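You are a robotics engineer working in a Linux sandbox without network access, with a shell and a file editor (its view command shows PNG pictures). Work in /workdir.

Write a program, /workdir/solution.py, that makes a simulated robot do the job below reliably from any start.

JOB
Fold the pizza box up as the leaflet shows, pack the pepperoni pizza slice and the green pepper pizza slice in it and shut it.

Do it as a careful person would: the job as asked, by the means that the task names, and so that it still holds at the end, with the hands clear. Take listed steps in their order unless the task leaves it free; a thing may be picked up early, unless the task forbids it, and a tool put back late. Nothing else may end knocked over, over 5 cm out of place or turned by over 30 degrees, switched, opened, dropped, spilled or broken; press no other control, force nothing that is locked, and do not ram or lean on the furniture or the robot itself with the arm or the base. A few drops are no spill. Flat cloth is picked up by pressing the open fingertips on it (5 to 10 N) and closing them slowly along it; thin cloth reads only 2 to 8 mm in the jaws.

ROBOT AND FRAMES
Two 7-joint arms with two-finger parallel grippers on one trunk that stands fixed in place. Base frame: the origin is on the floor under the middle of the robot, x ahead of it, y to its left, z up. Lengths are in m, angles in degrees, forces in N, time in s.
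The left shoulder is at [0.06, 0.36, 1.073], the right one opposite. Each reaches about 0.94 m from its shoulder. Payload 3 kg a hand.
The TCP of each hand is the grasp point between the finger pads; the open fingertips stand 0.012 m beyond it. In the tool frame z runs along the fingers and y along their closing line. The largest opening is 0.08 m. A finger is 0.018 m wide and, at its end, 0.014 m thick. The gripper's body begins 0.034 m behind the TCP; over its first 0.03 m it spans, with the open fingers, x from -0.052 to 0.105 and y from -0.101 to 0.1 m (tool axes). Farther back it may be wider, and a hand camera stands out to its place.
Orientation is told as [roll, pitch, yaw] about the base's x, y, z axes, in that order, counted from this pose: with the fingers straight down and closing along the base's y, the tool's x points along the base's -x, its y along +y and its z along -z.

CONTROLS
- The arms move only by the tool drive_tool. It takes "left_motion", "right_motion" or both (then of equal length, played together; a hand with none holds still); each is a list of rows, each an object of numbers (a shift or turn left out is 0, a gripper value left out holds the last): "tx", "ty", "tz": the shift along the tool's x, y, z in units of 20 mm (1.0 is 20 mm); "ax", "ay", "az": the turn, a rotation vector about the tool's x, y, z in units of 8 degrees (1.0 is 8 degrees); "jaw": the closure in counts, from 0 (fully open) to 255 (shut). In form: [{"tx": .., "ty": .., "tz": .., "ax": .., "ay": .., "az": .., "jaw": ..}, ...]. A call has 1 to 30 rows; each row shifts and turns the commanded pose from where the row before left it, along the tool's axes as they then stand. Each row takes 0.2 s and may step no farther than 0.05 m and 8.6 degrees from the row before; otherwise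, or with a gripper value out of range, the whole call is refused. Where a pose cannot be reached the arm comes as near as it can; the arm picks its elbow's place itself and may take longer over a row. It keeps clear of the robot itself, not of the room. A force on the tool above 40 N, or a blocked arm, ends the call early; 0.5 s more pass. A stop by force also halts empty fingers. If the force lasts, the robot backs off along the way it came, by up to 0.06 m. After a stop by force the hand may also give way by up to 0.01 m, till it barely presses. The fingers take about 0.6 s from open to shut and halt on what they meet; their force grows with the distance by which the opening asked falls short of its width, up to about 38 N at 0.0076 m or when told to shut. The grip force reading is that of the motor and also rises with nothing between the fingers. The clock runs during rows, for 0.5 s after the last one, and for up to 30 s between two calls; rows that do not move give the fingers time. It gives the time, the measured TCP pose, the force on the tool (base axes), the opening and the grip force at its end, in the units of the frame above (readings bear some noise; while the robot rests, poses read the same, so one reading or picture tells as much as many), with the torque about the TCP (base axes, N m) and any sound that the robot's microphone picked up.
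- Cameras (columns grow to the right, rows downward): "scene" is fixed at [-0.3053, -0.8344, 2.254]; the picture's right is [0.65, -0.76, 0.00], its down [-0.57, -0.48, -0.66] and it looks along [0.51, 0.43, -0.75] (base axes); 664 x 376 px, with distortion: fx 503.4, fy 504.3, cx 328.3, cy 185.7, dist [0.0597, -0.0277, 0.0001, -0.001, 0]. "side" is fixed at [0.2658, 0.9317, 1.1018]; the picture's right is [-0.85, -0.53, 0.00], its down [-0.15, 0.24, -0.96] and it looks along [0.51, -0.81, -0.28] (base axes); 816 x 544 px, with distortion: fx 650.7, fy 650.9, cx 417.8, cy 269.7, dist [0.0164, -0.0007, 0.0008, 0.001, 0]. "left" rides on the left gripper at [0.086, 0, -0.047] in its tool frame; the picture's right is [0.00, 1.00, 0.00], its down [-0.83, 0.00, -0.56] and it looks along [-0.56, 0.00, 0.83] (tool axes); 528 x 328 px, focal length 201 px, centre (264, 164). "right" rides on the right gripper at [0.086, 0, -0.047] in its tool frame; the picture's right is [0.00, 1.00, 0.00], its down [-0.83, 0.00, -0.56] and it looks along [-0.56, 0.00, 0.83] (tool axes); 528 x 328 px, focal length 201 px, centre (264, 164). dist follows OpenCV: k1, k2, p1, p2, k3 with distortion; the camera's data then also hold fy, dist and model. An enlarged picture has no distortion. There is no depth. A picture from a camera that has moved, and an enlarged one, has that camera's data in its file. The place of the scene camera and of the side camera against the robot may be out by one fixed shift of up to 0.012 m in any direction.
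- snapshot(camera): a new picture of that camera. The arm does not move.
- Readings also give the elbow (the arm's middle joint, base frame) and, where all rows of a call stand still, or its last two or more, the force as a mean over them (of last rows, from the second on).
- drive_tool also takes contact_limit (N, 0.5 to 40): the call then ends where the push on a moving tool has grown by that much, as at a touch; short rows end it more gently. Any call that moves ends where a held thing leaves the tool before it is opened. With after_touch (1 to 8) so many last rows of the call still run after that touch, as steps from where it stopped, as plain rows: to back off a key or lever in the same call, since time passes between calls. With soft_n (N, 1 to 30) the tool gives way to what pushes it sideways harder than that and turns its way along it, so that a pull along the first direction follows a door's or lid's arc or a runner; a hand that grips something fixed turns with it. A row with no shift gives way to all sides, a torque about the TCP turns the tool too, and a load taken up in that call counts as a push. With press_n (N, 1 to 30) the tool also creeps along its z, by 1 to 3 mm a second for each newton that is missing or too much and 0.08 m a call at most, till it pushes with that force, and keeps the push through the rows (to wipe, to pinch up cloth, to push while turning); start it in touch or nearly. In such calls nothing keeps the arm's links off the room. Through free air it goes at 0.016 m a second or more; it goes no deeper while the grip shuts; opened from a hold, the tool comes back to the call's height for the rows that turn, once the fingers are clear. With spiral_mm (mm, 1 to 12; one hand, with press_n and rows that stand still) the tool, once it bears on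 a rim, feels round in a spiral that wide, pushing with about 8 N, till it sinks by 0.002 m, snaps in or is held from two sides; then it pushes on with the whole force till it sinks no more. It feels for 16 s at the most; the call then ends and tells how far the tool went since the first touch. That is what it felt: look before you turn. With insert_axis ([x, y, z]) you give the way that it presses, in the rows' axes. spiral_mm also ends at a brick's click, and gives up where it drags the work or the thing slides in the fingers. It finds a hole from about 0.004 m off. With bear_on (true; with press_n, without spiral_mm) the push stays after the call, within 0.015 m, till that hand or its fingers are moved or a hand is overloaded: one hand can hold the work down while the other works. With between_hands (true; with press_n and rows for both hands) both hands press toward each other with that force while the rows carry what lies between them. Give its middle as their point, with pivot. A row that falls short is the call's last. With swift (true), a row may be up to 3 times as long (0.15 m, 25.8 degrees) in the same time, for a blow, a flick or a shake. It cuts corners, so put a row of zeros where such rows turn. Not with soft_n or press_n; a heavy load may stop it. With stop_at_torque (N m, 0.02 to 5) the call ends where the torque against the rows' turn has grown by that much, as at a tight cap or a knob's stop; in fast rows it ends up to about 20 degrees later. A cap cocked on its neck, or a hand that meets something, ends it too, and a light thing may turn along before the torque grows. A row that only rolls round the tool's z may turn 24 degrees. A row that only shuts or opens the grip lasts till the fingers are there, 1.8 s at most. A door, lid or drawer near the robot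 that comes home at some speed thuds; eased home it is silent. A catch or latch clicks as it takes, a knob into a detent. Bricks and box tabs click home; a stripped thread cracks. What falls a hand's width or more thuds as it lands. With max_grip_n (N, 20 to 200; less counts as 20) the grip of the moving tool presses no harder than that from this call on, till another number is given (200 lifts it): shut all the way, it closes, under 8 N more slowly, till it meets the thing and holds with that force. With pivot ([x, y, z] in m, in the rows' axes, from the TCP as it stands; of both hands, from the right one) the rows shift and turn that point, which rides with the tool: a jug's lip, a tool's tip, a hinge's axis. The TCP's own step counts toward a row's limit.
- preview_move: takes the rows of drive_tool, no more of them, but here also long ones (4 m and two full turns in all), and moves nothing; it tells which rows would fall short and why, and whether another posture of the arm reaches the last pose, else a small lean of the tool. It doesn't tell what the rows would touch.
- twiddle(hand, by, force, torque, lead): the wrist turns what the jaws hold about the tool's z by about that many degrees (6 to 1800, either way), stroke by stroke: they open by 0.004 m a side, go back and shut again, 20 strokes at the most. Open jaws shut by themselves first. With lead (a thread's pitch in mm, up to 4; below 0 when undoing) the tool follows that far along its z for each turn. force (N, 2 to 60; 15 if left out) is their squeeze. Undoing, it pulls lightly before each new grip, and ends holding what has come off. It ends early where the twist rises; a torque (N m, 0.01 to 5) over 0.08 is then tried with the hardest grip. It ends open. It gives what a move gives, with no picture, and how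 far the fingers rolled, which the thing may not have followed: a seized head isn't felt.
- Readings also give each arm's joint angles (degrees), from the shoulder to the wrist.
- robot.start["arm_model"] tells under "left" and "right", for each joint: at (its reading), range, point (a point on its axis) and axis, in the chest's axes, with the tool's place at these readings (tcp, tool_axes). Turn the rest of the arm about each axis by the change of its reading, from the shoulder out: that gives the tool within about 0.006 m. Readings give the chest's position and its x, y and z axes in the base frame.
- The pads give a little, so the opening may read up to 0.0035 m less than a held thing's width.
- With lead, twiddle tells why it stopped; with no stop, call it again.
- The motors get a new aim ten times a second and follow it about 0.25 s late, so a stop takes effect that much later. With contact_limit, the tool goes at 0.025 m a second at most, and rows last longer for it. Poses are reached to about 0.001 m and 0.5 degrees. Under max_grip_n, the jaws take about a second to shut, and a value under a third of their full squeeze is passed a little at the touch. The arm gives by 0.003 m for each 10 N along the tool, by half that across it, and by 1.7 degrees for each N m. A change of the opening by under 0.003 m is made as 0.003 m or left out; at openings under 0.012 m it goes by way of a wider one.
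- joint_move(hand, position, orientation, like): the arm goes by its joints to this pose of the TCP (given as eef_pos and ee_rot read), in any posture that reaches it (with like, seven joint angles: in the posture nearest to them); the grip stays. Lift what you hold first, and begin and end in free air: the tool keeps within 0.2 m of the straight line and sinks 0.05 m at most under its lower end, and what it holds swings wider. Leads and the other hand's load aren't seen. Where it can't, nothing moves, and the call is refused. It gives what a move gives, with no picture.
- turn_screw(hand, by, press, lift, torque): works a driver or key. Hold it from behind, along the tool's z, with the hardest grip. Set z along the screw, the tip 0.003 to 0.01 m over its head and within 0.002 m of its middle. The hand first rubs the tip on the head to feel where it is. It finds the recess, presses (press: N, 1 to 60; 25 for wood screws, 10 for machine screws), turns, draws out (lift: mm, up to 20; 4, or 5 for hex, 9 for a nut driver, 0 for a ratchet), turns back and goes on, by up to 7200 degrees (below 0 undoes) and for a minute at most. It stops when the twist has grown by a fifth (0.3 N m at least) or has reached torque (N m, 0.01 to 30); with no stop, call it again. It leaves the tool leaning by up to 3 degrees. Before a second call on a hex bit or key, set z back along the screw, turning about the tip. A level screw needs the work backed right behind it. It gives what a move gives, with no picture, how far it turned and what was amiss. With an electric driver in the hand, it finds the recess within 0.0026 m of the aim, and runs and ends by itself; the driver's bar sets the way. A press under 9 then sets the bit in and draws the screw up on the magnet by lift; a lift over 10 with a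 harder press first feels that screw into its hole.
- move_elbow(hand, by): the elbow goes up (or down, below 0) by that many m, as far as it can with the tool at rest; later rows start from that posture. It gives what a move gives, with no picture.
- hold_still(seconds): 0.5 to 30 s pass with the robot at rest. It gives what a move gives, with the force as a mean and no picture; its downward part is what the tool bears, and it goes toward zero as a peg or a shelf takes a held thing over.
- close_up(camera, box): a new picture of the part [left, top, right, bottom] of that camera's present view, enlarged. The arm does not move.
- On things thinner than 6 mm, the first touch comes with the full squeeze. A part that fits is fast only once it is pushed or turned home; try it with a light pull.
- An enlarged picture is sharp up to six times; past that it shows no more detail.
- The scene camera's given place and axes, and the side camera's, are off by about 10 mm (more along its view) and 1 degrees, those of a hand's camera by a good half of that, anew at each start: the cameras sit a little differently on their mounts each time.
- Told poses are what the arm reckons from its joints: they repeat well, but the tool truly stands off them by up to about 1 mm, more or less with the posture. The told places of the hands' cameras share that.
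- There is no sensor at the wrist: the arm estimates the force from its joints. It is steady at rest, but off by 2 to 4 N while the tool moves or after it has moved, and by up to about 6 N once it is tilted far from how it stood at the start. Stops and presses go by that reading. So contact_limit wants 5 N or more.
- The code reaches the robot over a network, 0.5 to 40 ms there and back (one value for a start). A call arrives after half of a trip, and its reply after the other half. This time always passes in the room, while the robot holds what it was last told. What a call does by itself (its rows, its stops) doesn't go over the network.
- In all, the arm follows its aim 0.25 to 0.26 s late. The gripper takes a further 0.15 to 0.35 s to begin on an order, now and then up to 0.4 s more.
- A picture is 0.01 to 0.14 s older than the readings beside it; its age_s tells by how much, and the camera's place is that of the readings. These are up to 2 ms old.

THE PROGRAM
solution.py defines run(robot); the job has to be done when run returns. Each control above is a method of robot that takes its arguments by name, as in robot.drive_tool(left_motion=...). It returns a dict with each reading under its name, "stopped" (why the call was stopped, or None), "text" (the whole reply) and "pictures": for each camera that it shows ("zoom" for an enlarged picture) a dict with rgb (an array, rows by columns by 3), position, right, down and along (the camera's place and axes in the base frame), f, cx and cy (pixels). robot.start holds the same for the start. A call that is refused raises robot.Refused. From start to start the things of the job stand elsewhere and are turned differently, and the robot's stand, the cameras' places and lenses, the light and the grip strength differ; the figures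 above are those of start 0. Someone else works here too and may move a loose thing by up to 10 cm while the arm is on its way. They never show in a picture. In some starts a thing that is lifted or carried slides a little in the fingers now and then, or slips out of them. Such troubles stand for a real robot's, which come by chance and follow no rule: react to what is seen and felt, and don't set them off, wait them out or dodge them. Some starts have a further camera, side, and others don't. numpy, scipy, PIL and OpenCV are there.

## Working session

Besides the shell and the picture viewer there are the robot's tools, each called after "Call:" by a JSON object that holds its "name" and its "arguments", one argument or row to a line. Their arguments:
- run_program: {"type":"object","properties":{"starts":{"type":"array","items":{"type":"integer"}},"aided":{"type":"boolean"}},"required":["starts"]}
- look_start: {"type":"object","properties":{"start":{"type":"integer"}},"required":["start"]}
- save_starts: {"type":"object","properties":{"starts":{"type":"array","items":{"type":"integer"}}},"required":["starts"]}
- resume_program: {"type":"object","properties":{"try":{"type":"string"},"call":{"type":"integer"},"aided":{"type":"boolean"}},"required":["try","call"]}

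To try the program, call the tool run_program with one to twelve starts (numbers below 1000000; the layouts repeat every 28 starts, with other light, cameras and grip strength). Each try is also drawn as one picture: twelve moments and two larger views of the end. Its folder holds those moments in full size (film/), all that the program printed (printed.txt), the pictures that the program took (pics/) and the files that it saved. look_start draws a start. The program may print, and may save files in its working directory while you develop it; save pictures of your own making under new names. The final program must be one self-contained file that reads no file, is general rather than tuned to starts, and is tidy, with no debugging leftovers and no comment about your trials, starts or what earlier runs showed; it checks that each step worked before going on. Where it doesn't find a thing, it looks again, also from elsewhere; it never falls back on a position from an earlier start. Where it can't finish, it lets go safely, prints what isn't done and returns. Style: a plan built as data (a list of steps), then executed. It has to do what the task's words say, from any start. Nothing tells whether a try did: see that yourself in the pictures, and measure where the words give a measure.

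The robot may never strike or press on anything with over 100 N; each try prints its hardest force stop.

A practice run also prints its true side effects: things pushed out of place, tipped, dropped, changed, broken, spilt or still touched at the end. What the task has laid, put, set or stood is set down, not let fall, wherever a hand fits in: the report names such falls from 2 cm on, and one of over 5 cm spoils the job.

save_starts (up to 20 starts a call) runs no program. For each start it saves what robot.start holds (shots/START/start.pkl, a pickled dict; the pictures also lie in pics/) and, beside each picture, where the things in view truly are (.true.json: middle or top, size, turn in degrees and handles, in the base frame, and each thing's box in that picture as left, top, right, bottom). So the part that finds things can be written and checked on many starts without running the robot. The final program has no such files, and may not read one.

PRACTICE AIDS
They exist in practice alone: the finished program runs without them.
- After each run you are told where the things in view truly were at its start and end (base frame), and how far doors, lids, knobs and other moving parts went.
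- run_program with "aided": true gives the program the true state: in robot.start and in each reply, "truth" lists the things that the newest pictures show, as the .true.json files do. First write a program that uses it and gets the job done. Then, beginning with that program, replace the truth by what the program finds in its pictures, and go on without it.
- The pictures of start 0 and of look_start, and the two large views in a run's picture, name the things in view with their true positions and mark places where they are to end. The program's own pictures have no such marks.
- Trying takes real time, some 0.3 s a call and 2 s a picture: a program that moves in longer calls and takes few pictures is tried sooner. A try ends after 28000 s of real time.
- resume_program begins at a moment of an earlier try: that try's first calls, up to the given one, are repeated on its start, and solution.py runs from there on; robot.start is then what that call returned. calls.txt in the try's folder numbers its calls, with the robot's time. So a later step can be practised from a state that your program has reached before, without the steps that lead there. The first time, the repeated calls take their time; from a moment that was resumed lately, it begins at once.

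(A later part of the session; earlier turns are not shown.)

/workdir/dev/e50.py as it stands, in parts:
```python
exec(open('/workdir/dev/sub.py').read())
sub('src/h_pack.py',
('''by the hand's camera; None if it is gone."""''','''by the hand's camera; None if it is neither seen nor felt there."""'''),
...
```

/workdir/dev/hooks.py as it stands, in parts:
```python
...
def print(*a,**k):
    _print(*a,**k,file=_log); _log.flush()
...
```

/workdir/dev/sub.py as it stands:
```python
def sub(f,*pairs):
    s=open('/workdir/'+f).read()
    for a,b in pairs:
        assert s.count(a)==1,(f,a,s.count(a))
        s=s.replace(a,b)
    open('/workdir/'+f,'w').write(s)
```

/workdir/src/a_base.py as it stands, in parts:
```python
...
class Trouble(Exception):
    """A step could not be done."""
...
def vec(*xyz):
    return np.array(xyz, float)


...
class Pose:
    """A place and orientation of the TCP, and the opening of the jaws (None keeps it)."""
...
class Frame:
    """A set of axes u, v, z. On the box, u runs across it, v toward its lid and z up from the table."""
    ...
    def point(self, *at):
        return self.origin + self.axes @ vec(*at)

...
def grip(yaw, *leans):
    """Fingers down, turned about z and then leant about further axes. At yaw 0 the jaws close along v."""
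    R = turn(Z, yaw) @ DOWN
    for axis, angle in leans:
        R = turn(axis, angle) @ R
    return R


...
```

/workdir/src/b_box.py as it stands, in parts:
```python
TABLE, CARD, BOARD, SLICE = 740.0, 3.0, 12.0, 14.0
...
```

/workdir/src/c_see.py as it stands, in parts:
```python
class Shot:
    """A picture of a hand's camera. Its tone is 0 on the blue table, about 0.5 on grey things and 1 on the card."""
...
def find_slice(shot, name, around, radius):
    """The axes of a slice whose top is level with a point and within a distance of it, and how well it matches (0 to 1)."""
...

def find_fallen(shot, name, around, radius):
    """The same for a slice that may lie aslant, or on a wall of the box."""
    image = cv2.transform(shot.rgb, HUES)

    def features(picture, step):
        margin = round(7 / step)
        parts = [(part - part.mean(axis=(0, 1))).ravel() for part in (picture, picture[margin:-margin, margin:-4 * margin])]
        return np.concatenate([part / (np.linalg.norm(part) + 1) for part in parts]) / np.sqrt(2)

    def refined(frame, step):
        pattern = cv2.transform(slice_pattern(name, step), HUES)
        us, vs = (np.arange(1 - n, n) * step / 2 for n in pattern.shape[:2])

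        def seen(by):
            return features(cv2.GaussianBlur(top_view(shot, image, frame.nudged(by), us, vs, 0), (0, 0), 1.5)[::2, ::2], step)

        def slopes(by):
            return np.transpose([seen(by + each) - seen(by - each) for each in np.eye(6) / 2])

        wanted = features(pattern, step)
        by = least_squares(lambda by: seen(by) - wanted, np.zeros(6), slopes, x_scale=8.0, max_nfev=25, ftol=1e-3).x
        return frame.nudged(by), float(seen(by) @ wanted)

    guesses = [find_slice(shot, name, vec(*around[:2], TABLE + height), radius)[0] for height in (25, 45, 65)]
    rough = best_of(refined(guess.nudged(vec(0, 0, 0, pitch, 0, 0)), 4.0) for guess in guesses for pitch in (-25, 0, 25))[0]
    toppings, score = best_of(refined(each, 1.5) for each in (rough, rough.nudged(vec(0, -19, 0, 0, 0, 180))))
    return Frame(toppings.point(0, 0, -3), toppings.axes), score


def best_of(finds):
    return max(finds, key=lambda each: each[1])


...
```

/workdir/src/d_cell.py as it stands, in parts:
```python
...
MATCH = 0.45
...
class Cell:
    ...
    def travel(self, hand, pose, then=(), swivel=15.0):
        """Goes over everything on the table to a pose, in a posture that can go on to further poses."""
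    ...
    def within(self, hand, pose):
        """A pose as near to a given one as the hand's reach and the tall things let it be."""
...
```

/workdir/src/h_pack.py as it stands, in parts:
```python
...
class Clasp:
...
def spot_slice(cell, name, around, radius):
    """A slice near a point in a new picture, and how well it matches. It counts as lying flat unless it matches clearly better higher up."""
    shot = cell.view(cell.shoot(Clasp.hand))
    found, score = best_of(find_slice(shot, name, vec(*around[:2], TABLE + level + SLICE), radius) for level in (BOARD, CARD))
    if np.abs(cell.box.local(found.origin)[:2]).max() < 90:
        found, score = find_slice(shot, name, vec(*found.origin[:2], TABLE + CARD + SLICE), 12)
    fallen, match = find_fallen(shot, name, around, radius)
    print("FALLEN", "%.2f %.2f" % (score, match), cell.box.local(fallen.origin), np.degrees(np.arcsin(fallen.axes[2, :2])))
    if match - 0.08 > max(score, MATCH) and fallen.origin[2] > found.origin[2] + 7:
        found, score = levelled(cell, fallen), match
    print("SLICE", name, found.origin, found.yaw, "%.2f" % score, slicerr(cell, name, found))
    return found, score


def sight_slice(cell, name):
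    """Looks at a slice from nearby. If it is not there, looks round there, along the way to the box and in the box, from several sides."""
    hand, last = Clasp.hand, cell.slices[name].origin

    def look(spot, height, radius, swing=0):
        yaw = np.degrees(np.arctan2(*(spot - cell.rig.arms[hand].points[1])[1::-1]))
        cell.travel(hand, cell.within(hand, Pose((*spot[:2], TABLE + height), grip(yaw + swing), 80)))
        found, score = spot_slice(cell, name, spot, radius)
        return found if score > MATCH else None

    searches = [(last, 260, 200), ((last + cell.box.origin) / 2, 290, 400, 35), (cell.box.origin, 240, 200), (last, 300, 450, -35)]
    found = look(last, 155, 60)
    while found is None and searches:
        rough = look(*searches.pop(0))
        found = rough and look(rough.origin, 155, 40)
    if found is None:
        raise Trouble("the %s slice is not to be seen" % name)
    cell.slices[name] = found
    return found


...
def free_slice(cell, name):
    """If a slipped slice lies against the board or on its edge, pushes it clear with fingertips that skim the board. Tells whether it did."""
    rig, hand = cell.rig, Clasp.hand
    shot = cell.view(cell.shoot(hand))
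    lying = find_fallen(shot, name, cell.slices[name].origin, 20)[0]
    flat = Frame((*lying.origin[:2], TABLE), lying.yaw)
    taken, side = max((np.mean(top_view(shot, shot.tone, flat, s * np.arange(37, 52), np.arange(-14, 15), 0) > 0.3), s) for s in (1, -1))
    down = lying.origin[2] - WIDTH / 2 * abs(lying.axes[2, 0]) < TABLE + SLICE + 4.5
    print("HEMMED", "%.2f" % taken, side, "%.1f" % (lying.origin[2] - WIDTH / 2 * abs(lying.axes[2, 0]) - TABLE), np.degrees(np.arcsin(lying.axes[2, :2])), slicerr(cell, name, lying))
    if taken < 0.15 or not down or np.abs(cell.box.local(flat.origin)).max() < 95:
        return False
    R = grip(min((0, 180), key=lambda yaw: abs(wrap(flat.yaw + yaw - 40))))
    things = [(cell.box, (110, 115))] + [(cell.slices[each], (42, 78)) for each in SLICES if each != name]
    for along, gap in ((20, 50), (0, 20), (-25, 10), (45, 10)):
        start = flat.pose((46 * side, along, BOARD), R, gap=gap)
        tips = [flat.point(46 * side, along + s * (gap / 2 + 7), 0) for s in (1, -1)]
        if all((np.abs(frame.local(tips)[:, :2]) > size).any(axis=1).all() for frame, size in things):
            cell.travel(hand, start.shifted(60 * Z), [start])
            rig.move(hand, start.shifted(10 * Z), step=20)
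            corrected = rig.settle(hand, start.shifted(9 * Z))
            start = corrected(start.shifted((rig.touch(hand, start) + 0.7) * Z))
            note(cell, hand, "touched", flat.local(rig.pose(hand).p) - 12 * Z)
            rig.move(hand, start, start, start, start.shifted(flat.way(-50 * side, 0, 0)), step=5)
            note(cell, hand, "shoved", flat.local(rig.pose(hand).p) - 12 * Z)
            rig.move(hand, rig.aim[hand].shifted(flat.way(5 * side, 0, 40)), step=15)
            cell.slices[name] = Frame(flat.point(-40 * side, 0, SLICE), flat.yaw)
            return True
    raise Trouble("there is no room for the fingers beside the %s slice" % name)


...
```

```bash
cd /workdir && cat > /tmp/st.py <<'E'
import re,glob,numpy as np
rows=[]
for f in sorted(glob.glob('runs/12[3-9]_start*/log.txt')):
    L=open(f).read().splitlines()
    for i,l in enumerate(L):
        if l.startswith('FALLEN') and i+2<len(L) and L[i+2].startswith('LIES'):
            v=[float(x) for x in re.findall(r'-?\d+\.?\d*(?:e-?\d+)?',l)]
            s=L[i+1]; e=[float(x) for x in re.findall(r'-?\d+\.?\d*(?:e-?\d+)?',s.split('err')[-1])]
            z=float(re.findall(r'-?\d+\.?\d*',s)[2])
            t=float(L[i+2].split('tilt')[-1]); c=[float(x) for x in re.findall(r'-?\d+\.?\d*',L[i+2])]
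            if max(v[:2])>0.45: rows.append((f[5:18],v[0],v[1],v[4],v[5],v[6],z-740,t,c[2],e[0],e[1],e[3]))
seen=set()
for r in sorted(rows,key=lambda r:(r[7],r[8])):
    k=(r[0],r[7],r[8])
    if k in seen: continue
    seen.add(k); print('%s flat %.2f fall %.2f z %4.1f r %5.1f p %5.1f | used %4.1f | tilt %2d zc %2d | err %4.1f %4.1f %4.1f'%r)
E
python3 /tmp/st.py; grep -n "def slicerr" -A8 dev/hooks.py
```

```text
129_start1010 flat 0.85 fall 0.87 z 14.0 r  -0.8 p  -1.2 | used 17.0 | tilt  0 zc  9 | err -0.8  1.2  1.0
129_start1012 flat 0.83 fall 0.87 z 12.2 r  -0.5 p  -0.9 | used 17.0 | tilt  0 zc  9 | err -0.8  0.1 -0.5
129_start1014 flat 0.84 fall 0.87 z 13.3 r   0.8 p  -1.0 | used 17.0 | tilt  0 zc  9 | err  0.5 -0.5 -0.0
129_start1016 flat 0.69 fall 0.73 z 13.0 r  -0.3 p   0.1 | used 17.0 | tilt  0 zc  9 | err -0.2 -0.8 -1.0
129_start1019 flat 0.66 fall 0.71 z 12.4 r   2.1 p  -0.6 | used 17.0 | tilt  0 zc  9 | err  0.2  0.3 -0.5
129_start1021 flat 0.65 fall 0.70 z 12.3 r   1.5 p  -0.0 | used 17.0 | tilt  0 zc  9 | err -0.9 -0.4 -0.5
129_start1025 flat 0.84 fall 0.88 z 14.1 r  -0.1 p  -0.6 | used 17.0 | tilt  0 zc  9 | err  0.7 -1.6  1.0
129_start1008 flat 0.67 fall 0.70 z 23.4 r   0.8 p  -0.1 | used 26.0 | tilt  0 zc 21 | err -1.7 -1.0 -0.5
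129_start1010 flat 0.65 fall 0.69 z 25.1 r   3.0 p  -0.6 | used 26.0 | tilt  0 zc 21 | err -1.9  1.3  0.5
129_start1023 flat 0.68 fall 0.72 z 24.5 r  -0.6 p  -1.4 | used 26.0 | tilt  0 zc 21 | err  1.2 -1.7  0.0
129_start1010 flat 0.55 fall 0.63 z 22.4 r   9.3 p  -5.8 | used 17.0 | tilt  8 zc 17 | err -2.8  3.8 -1.5
129_start1008 flat 0.54 fall 0.63 z 22.8 r   1.9 p   8.8 | used 17.0 | tilt  8 zc 19 | err -4.3 -3.2  2.5
129_start1021 flat 0.79 fall 0.87 z 22.0 r  -5.7 p   4.5 | used 17.0 | tilt  9 zc 17 | err -2.6 -4.6  1.0
129_start1021 flat 0.79 fall 0.88 z 22.6 r  -7.8 p   4.8 | used 17.0 | tilt 10 zc 18 | err -2.6 -4.3  2.5
129_start1021 flat 0.79 fall 0.88 z 23.6 r  -9.0 p   5.0 | used 26.0 | tilt 11 zc 18 | err -0.1 -1.3  1.0
129_start1021 flat 0.78 fall 0.87 z 23.2 r  -9.2 p   5.1 | used 26.0 | tilt 11 zc 19 | err  0.3 -2.0  1.5
129_start1021 flat 0.78 fall 0.88 z 23.4 r  -9.7 p   4.7 | used 17.0 | tilt 12 zc 18 | err -1.2 -5.9  1.5
129_start1016 flat 0.59 fall 0.73 z 24.3 r -11.0 p   5.5 | used 24.3 | tilt 12 zc 20 | err  0.8 -1.1 -0.1
129_start1016 flat 0.52 fall 0.72 z 24.5 r -11.9 p   5.6 | used 26.0 | tilt 13 zc 21 | err  1.8 -1.9 -1.5
129_start1010 flat 0.79 fall 0.86 z 20.4 r  15.5 p  -1.7 | used 26.0 | tilt 14 zc 16 | err -2.5 -0.4 -0.0
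129_start1025 flat 0.32 fall 0.68 z 40.7 r  -0.2 p -22.8 | used 40.7 | tilt 23 zc 37 | err  0.9  0.7 -0.0
129_start1021 flat 0.41 fall 0.69 z 38.1 r   2.1 p -24.9 | used 38.1 | tilt 24 zc 35 | err -1.8  1.1  0.8
129_start1012 flat 0.62 fall 0.88 z 39.1 r   0.4 p  27.4 | used 39.1 | tilt 26 zc 37 | err -0.0 -0.8  0.6
129_start1021 flat 0.32 fall 0.70 z 41.4 r   2.7 p -28.5 | used 41.4 | tilt 27 zc 38 | err -0.7  1.3  0.6
129_start1025 flat 0.25 fall 0.66 z 46.5 r  -0.1 p -28.4 | used 46.5 | tilt 28 zc 42 | err  1.4  1.6 -0.6
129_start1019 flat 0.39 fall 0.71 z 43.3 r   1.8 p -29.8 | used 43.3 | tilt 29 zc 39 | err -0.2  3.3  0.8
129_start1025 flat 0.49 fall 0.80 z 48.7 r   0.7 p -29.0 | used 48.7 | tilt 29 zc 42 | err  0.2  0.4 -0.5
129_start1014 flat 0.47 fall 0.78 z 49.6 r   1.3 p -30.2 | used 49.6 | tilt 29 zc 43 | err -1.2  1.7 -0.5
129_start1016 flat 0.46 fall 0.87 z 43.4 r   0.2 p -29.7 | used 43.4 | tilt 30 zc 40 | err -0.5  1.4  0.7
129_start1019 flat 0.46 fall 0.85 z 44.0 r   0.7 p -30.3 | used 44.0 | tilt 30 zc 41 | err  0.1  3.1  0.6
129_start1008 flat 0.43 fall 0.89 z 44.2 r   3.4 p -30.6 | used 44.2 | tilt 31 zc 41 | err -0.7  3.3  2.1
108:def slicerr(cell,name,f):
109-    t=cell.rig.T.get(name+' pizza slice')
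110-    if not t or t['n']!=cell.rig.n: return ''
111-    T=Frame(1000*np.array(t['centre']),t['yaw']); return 'err %s'%np.r_[T.local(f.origin),wrap(f.yaw-T.yaw)]
112-VERBOSE=0; PEEK=None
113-def note(cell,h,tag,extra=''):
114-    r=cell.rig; B=cell.box; p=r.pose(h); t=''
115-    if not VERBOSE: return
116-    if PEEK and r.aided:
```

```bash
cd /workdir && grep -n "def view" -A12 src/d_cell.py; grep -n "def shoot" -A12 src/d_cell.py; grep -n "def within" -A16 src/d_cell.py; grep -n "class Shot" -A32 src/*.py | cut -c1-170; grep -n "^def grip" -A10 src/*.py; cat dev/mk.sh
```

```text
55:    def view(self, shot):
56-        return shot.corrected(self.mounts[shot.hand])
57-
58-    def top(self, shape={}):
59-        """The height of the box's highest edge."""
60-        return TABLE + 30 if self.box is None else max(outline(self.box, {**self.folds, **shape})[:, 2].max(), TABLE + 30)
61-
62-    def aloft(self, hand, pose, level):
63-        """A pose above a given one, over a level and far enough from the shoulder and from tall things for the hand to turn."""
64-        pose = pose.shifted(Z * max(0, level - hull(pose)[:, 2].min()))
65-        pose = pose.shifted(U * max(0, CRAMPED + 50 - self.rig.arms[hand].span(pose.p, pose.R[:, 2])))
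66-        return pose.shifted(-U * np.clip(125 - self.room.clearance(pose.p), 0, 90)) if self.room else pose
67-
44:    def shoot(self, hand):
45-        picture = self.rig.call("snapshot", camera=hand)["pictures"][hand]
46-        shot = Shot(hand, picture, self.rig.pose(hand).p)
47-        if self.room:
48-            shot.bare = np.uint8(self.room.bare(self.view(shot)))
49-        for each in HANDS:
50-            for part in hand_parts(self.rig.pose(each), self.rig.gap(each)):
51-                if ((part - shot.origin) @ shot.axes[:, 2]).min() > 10:
52-                    cv2.fillConvexPoly(shot.bare, cv2.convexHull(np.int32(self.view(shot).project(part))), 0)
53-        return shot
54-
55-    def view(self, shot):
56-        return shot.corrected(self.mounts[shot.hand])
208:    def within(self, hand, pose):
209-        """A pose as near to a given one as the hand's reach and the tall things let it be."""
210-        arm = self.rig.arms[hand]
211-        for _ in range(40):
212-            if arm.spare(pose.p, pose.R[:, 2]) > 30 and self.room.clearance(hull(pose)).min() > 15:
213-                break
214-            pose = pose.shifted(0.012 * (arm.points[1] - pose.p) * (1, 1, 0))
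215-        return pose
216-
217-    def angle(self, *names):
218-        return sum(self.folds.get(name, 0.0) for name in names)
219-
220-
221-def slack(folds):
222-    """The folds that shift a little by themselves: a raised lid, and raised sides and their open ears till the front wall holds them."""
223-    angle = Counter(folds)
224-    sides = [name for name in PANELS if name.endswith("side") and angle[name] > 10 and angle["front wall"] < 78]
src/c_see.py:3:class Shot:
src/c_see.py-4-    """A picture of a hand's camera. Its tone is 0 on the blue table, about 0.5 on grey things and 1 on the card."""
src/c_see.py-5-
src/c_see.py-6-    def __init__(self, hand, picture, tcp):
src/c_see.py-7-        self.hand, self.tcp, self.f = hand, tcp, picture["f"]
src/c_see.py-8-        self.origin = 1000 * np.array(picture["position"], float)
src/c_see.py-9-        self.axes = Rotation.from_matrix(np.c_[picture["right"], picture["down"], picture["along"]]).as_matrix()
src/c_see.py-10-        self.centre = vec(picture["cx"], picture["cy"]) - 0.5
src/c_see.py-11-        self.rgb = np.asarray(picture["rgb"], np.float32)
src/c_see.py-12-        soft = cv2.GaussianBlur(self.rgb, (0, 0), 0.8) + 6
src/c_see.py-13-        warmth = np.log(soft[..., 0] / soft[..., 2])
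src/c_see.py-14-        blue = (warmth < -0.15) & (soft[..., 2] > 60)
src/c_see.py-15-        self.tone = (warmth - (np.median(warmth[blue]) if blue.sum() > 500 else -0.38)) / 0.76
src/c_see.py-16-        self.step = self.rgb[..., 0] - self.rgb[..., 2]
src/c_see.py-17-        self.bare = np.ones(self.tone.shape, np.uint8)
src/c_see.py-18-
src/c_see.py-19-    def corrected(self, mount, sag=np.zeros(6)):
src/c_see.py-20-        """This picture, with the camera shifted and turned on its mount, and the hand off its told pose by a sag."""
src/c_see.py-21-        shot, lean = copy.copy(self), turn(sag[3:], 1.0)
src/c_see.py-22-        shot.origin = self.tcp + sag[:3] + lean @ (self.origin + self.axes @ mount[:3] - self.tcp)
src/c_see.py-23-        shot.axes = lean @ self.axes @ turn(mount[3:], 1.0)
src/c_see.py-24-        return shot
src/c_see.py-25-
src/c_see.py-26-    def project(self, points):
src/c_see.py-27-        seen = (points - self.origin) @ self.axes
src/c_see.py-28-        return self.centre + self.f * seen[..., :2] / np.maximum(seen[..., 2:], 1e-3)
src/c_see.py-29-
src/c_see.py-30-    @staticmethod
src/c_see.py-31-    def sample(image, pixels, outside=0.5):
src/c_see.py-32-        flat = np.clip(pixels, -9, 9999).reshape(-1, 2).astype(np.float32)
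src/c_see.py-33-        flat = np.pad(flat, ((0, -len(flat) % 1024), (0, 0))).reshape(-1, 1024, 2)
src/c_see.py-34-        values = cv2.remap(image, flat, None, cv2.INTER_LINEAR, borderValue=(outside,) * 3)
src/c_see.py-35-        return values.reshape(-1, *image.shape[2:])[:pixels.size // 2].reshape(*pixels.shape[:-1], *image.shape[2:])
src/a_base.py:299:def grip(yaw, *leans):
src/a_base.py-300-    """Fingers down, turned about z and then leant about further axes. At yaw 0 the jaws close along v."""
src/a_base.py-301-    R = turn(Z, yaw) @ DOWN
src/a_base.py-302-    for axis, angle in leans:
src/a_base.py-303-        R = turn(axis, angle) @ R
src/a_base.py-304-    return R
src/a_base.py-305-
src/a_base.py-306-
src/a_base.py-307-def lowest(R, gap):
src/a_base.py-308-    """The middle of the fingertips' lowest corner, edge or face, in tool axes."""
src/a_base.py-309-    corners = np.array([(x, y, 12) for x in (-9, 9) for y in (-gap / 2 - 14, gap / 2 + 14)], float)
#!/bin/bash
# mk.sh driver.py [statefile]
cd /workdir; { cat src/[a-y]_*.py dev/armmodel.txt
if [ -n "$2" ]; then echo "STATE='$(cat $2)'; N0=$((10#$(basename $2 .b64 | tr -d a-z))); AIDED=True"; else echo "STATE=None; N0=0; AIDED=False"; fi
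cat dev/hooks.py $1; } > solution.py; python3 -m py_compile solution.py
```

```bash
cd /workdir && cp -r src /tmp/src_bak11 && python3 - <<'E'
exec(open('/workdir/dev/sub.py').read())
sub('src/c_see.py',
('''def find_fallen(shot, name, around, radius):
    """The same for a slice that may lie aslant, or on a wall of the box."""''',
'''def find_fallen(shot, name, around, radius, last):
    """The same for a slice that may lie aslant, or on a wall of the box, or about as it was last seen."""'''),
('''    guesses = [find_slice(shot, name, vec(*around[:2], TABLE + height), radius)[0] for height in (25, 45, 65)]''',
'''    guesses = [last] + [find_slice(shot, name, vec(*around[:2], TABLE + height), radius)[0] for height in (25, 45, 65)]'''))
sub('src/h_pack.py',
('''    found, score = best_of(find_slice(shot, name, vec(*around[:2], TABLE + level + SLICE), radius) for level in (BOARD, CARD))
''',
'''    fallen, match = find_fallen(shot, name, around, radius, cell.slices[name])
    levels = [BOARD] if match > MATCH and fallen.origin[2] > TABLE + SLICE + 5 else [BOARD, CARD]
    found, score = best_of(find_slice(shot, name, vec(*around[:2], TABLE + level + SLICE), radius) for level in levels)
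'''),
('''    fallen, match = find_fallen(shot, name, around, radius)
    print("FALLEN"''','''    print("FALLEN"'''),
('''        yaw = np.degrees(np.arctan2(*(spot - cell.rig.arms[hand].points[1])[1::-1]))
        cell.travel(hand, cell.within(hand, Pose((*spot[:2], TABLE + height), grip(yaw + swing), 80)))
        found, score = spot_slice(cell, name, spot, radius)
        return found if score > MATCH else None
''',
'''        yaw = np.degrees(np.arctan2(*(spot - cell.rig.arms[hand].points[1])[1::-1])) + swing
        stand = Frame((*spot[:2], TABLE), yaw).point(0.9 * (155 - height), 0, height)  # The camera looks ahead of the hand.
        cell.travel(hand, cell.within(hand, Pose(stand, grip(yaw), 80)))
        found, score = spot_slice(cell, name, spot, radius)
        if score > MATCH:
            cell.slices[name] = found
        return score > MATCH
'''),
('''    found = look(last, 155, 60)
    while found is None and searches:
        rough = look(*searches.pop(0))
        found = rough and look(rough.origin, 155, 40)
    if found is None:
        raise Trouble("the %s slice is not to be seen" % name)
    cell.slices[name] = found
    return found
''',
'''    if not (look(last, 155, 60) or any(look(*search) and look(cell.slices[name].origin, 155, 40) for search in searches)):
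        raise Trouble("the %s slice is not to be seen" % name)
    return cell.slices[name]
'''),
('''find_fallen(shot, name, cell.slices[name].origin, 20)[0]''','''find_fallen(shot, name, cell.slices[name].origin, 20, cell.slices[name])[0]'''),
('''< TABLE + SLICE + 4.5''','''< TABLE + SLICE + 7.5'''))
E
grep -n "find_fallen" src/*.py dev/hooks.py | cut -c1-160; grep -n "^class Frame" -A40 src/a_base.py | cut -c1-160; grep -n "slices" src/[a-g]*.py src/i_plan.py | cut -c1-190
```

```text
src/c_see.py:200:def find_fallen(shot, name, around, radius, last):
src/h_pack.py:147:    fallen, match = find_fallen(shot, name, around, radius, cell.slices[name])
src/h_pack.py:202:    lying = find_fallen(shot, name, cell.slices[name].origin, 20, cell.slices[name])[0]
260:class Frame:
261-    """A set of axes u, v, z. On the box, u runs across it, v toward its lid and z up from the table."""
262-
263-    def __init__(self, origin, axes):
264-        self.origin = np.array(origin, float)
265-        self.axes = axes if np.ndim(axes) else turn(Z, axes)
266-        self.yaw = np.degrees(np.arctan2(self.axes[1, 0], self.axes[0, 0]))
267-
268-    def point(self, *at):
269-        return self.origin + self.axes @ vec(*at)
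270-
271-    def way(self, *along):
272-        return self.axes @ vec(*along)
273-
274-    def local(self, p):
275-        return (np.asarray(p) - self.origin) @ self.axes
276-
277-    def turned(self, about, axis, angle):
278-        """These axes, turned about a line through one of their points."""
279-        R = turn(axis, angle)
280-        return Frame(self.point(*(about - R @ about)), self.axes @ R)
281-
282-    def nudged(self, by):
283-        """These axes, shifted along themselves and turned by a rotation vector."""
284-        return Frame(self.point(*by[:3]), self.axes @ turn(by[3:], 1.0))
285-
286-    def pose(self, at, R, spot=(0, 0, 12), gap=None):
287-        """The pose that brings a spot of the tool to a point, with the orientation R in these axes."""
288-        return Pose(self.point(*(vec(*at) - R @ vec(*spot))), self.axes @ R, gap)
289-
290-
291-def tool(along, camera):
292-    """The orientation with the fingers along one direction and the camera toward another."""
293-    z = vec(*along) / np.linalg.norm(along)
294-    y = np.cross(z, camera)
295-    y /= np.linalg.norm(y)
296-    return np.c_[np.cross(y, z), y, z]
297-
298-
299-def grip(yaw, *leans):
300-    """Fingers down, turned about z and then leant about further axes. At yaw 0 the jaws close along v."""
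src/c_see.py:234:    """Where the table is free, seen from above. Low things are the board and the slices; all else counts as tall."""
src/c_see.py:239:    def __init__(self, shots, box, slices):
src/c_see.py:256:        for each in slices:
src/d_cell.py:42:        self.slices, self.packed, self.astray, self.vacated = {}, [], None, None
src/d_cell.py:106:        """Finds the box, the slices and the free room, from as many places as it takes."""
src/d_cell.py:114:                    self.slices[name] = found
src/d_cell.py:115:            if len(shots) > 2 and self.box is not None and len(self.slices) == len(SLICES):
src/d_cell.py:116:                self.room = Room(shots, self.box, self.slices.values())
src/i_plan.py:37:    Step("find the box and the slices", lambda cell: cell.survey(), lambda cell: cell.room is not None),
```

```bash
cd /workdir && python3 - <<'E'
exec(open('/workdir/dev/sub.py').read())
sub('src/h_pack.py',
('''    if match - 0.08 > max(score, MATCH) and fallen.origin[2] > found.origin[2] + 7:''',
'''    if match - 0.08 > max(score, MATCH) and (score < MATCH or fallen.origin[2] > found.origin[2] + 7):'''))
E
cat src/[a-y]_*.py > /tmp/m.py; cat > /tmp/t.py <<'E'
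exec(open('/tmp/m.py').read())
import json
from PIL import Image
def load(p):
    j=json.load(open(p+'.json')); j['rgb']=np.array(Image.open(p+'.png').convert('RGB')); return Shot('right',j,np.zeros(3))
r='/workdir/runs/129_start1023/pics/'
s=load(r+'520_right'); f,m=find_fallen(s,'green pepper',vec(630,30,757),200,Frame((700,-300,766),0)); print(f.origin,f.yaw,m,np.degrees(np.arcsin(f.axes[2,:2])))
s=load(r+'523_right'); g,m=find_fallen(s,'green pepper',f.origin,40,f); print(g.origin,g.yaw,m,np.degrees(np.arcsin(g.axes[2,:2])))
g,m=find_fallen(s,'green pepper',f.origin,40,Frame(f.origin,f.yaw)); print(g.origin,g.yaw,m,np.degrees(np.arcsin(g.axes[2,:2])))
E
python3 /tmp/t.py
```

```text
[577.65996126  40.14453325 784.21940153] -4.483331860810069 0.5541512492467918 [ -1.73269673 -28.92385985]
[577.35791686  40.05583396 789.1142011 ] -4.459661801253588 0.6784682242346447 [ -0.23168604 -29.45148622]
[577.39034186  40.08239637 789.04204926] -4.446126568056473 0.6784983423446325 [ -0.22504232 -29.43125702]
```

```bash
cd /workdir && dev/mk.sh dev/y04.py
```

```text
(no output)
```

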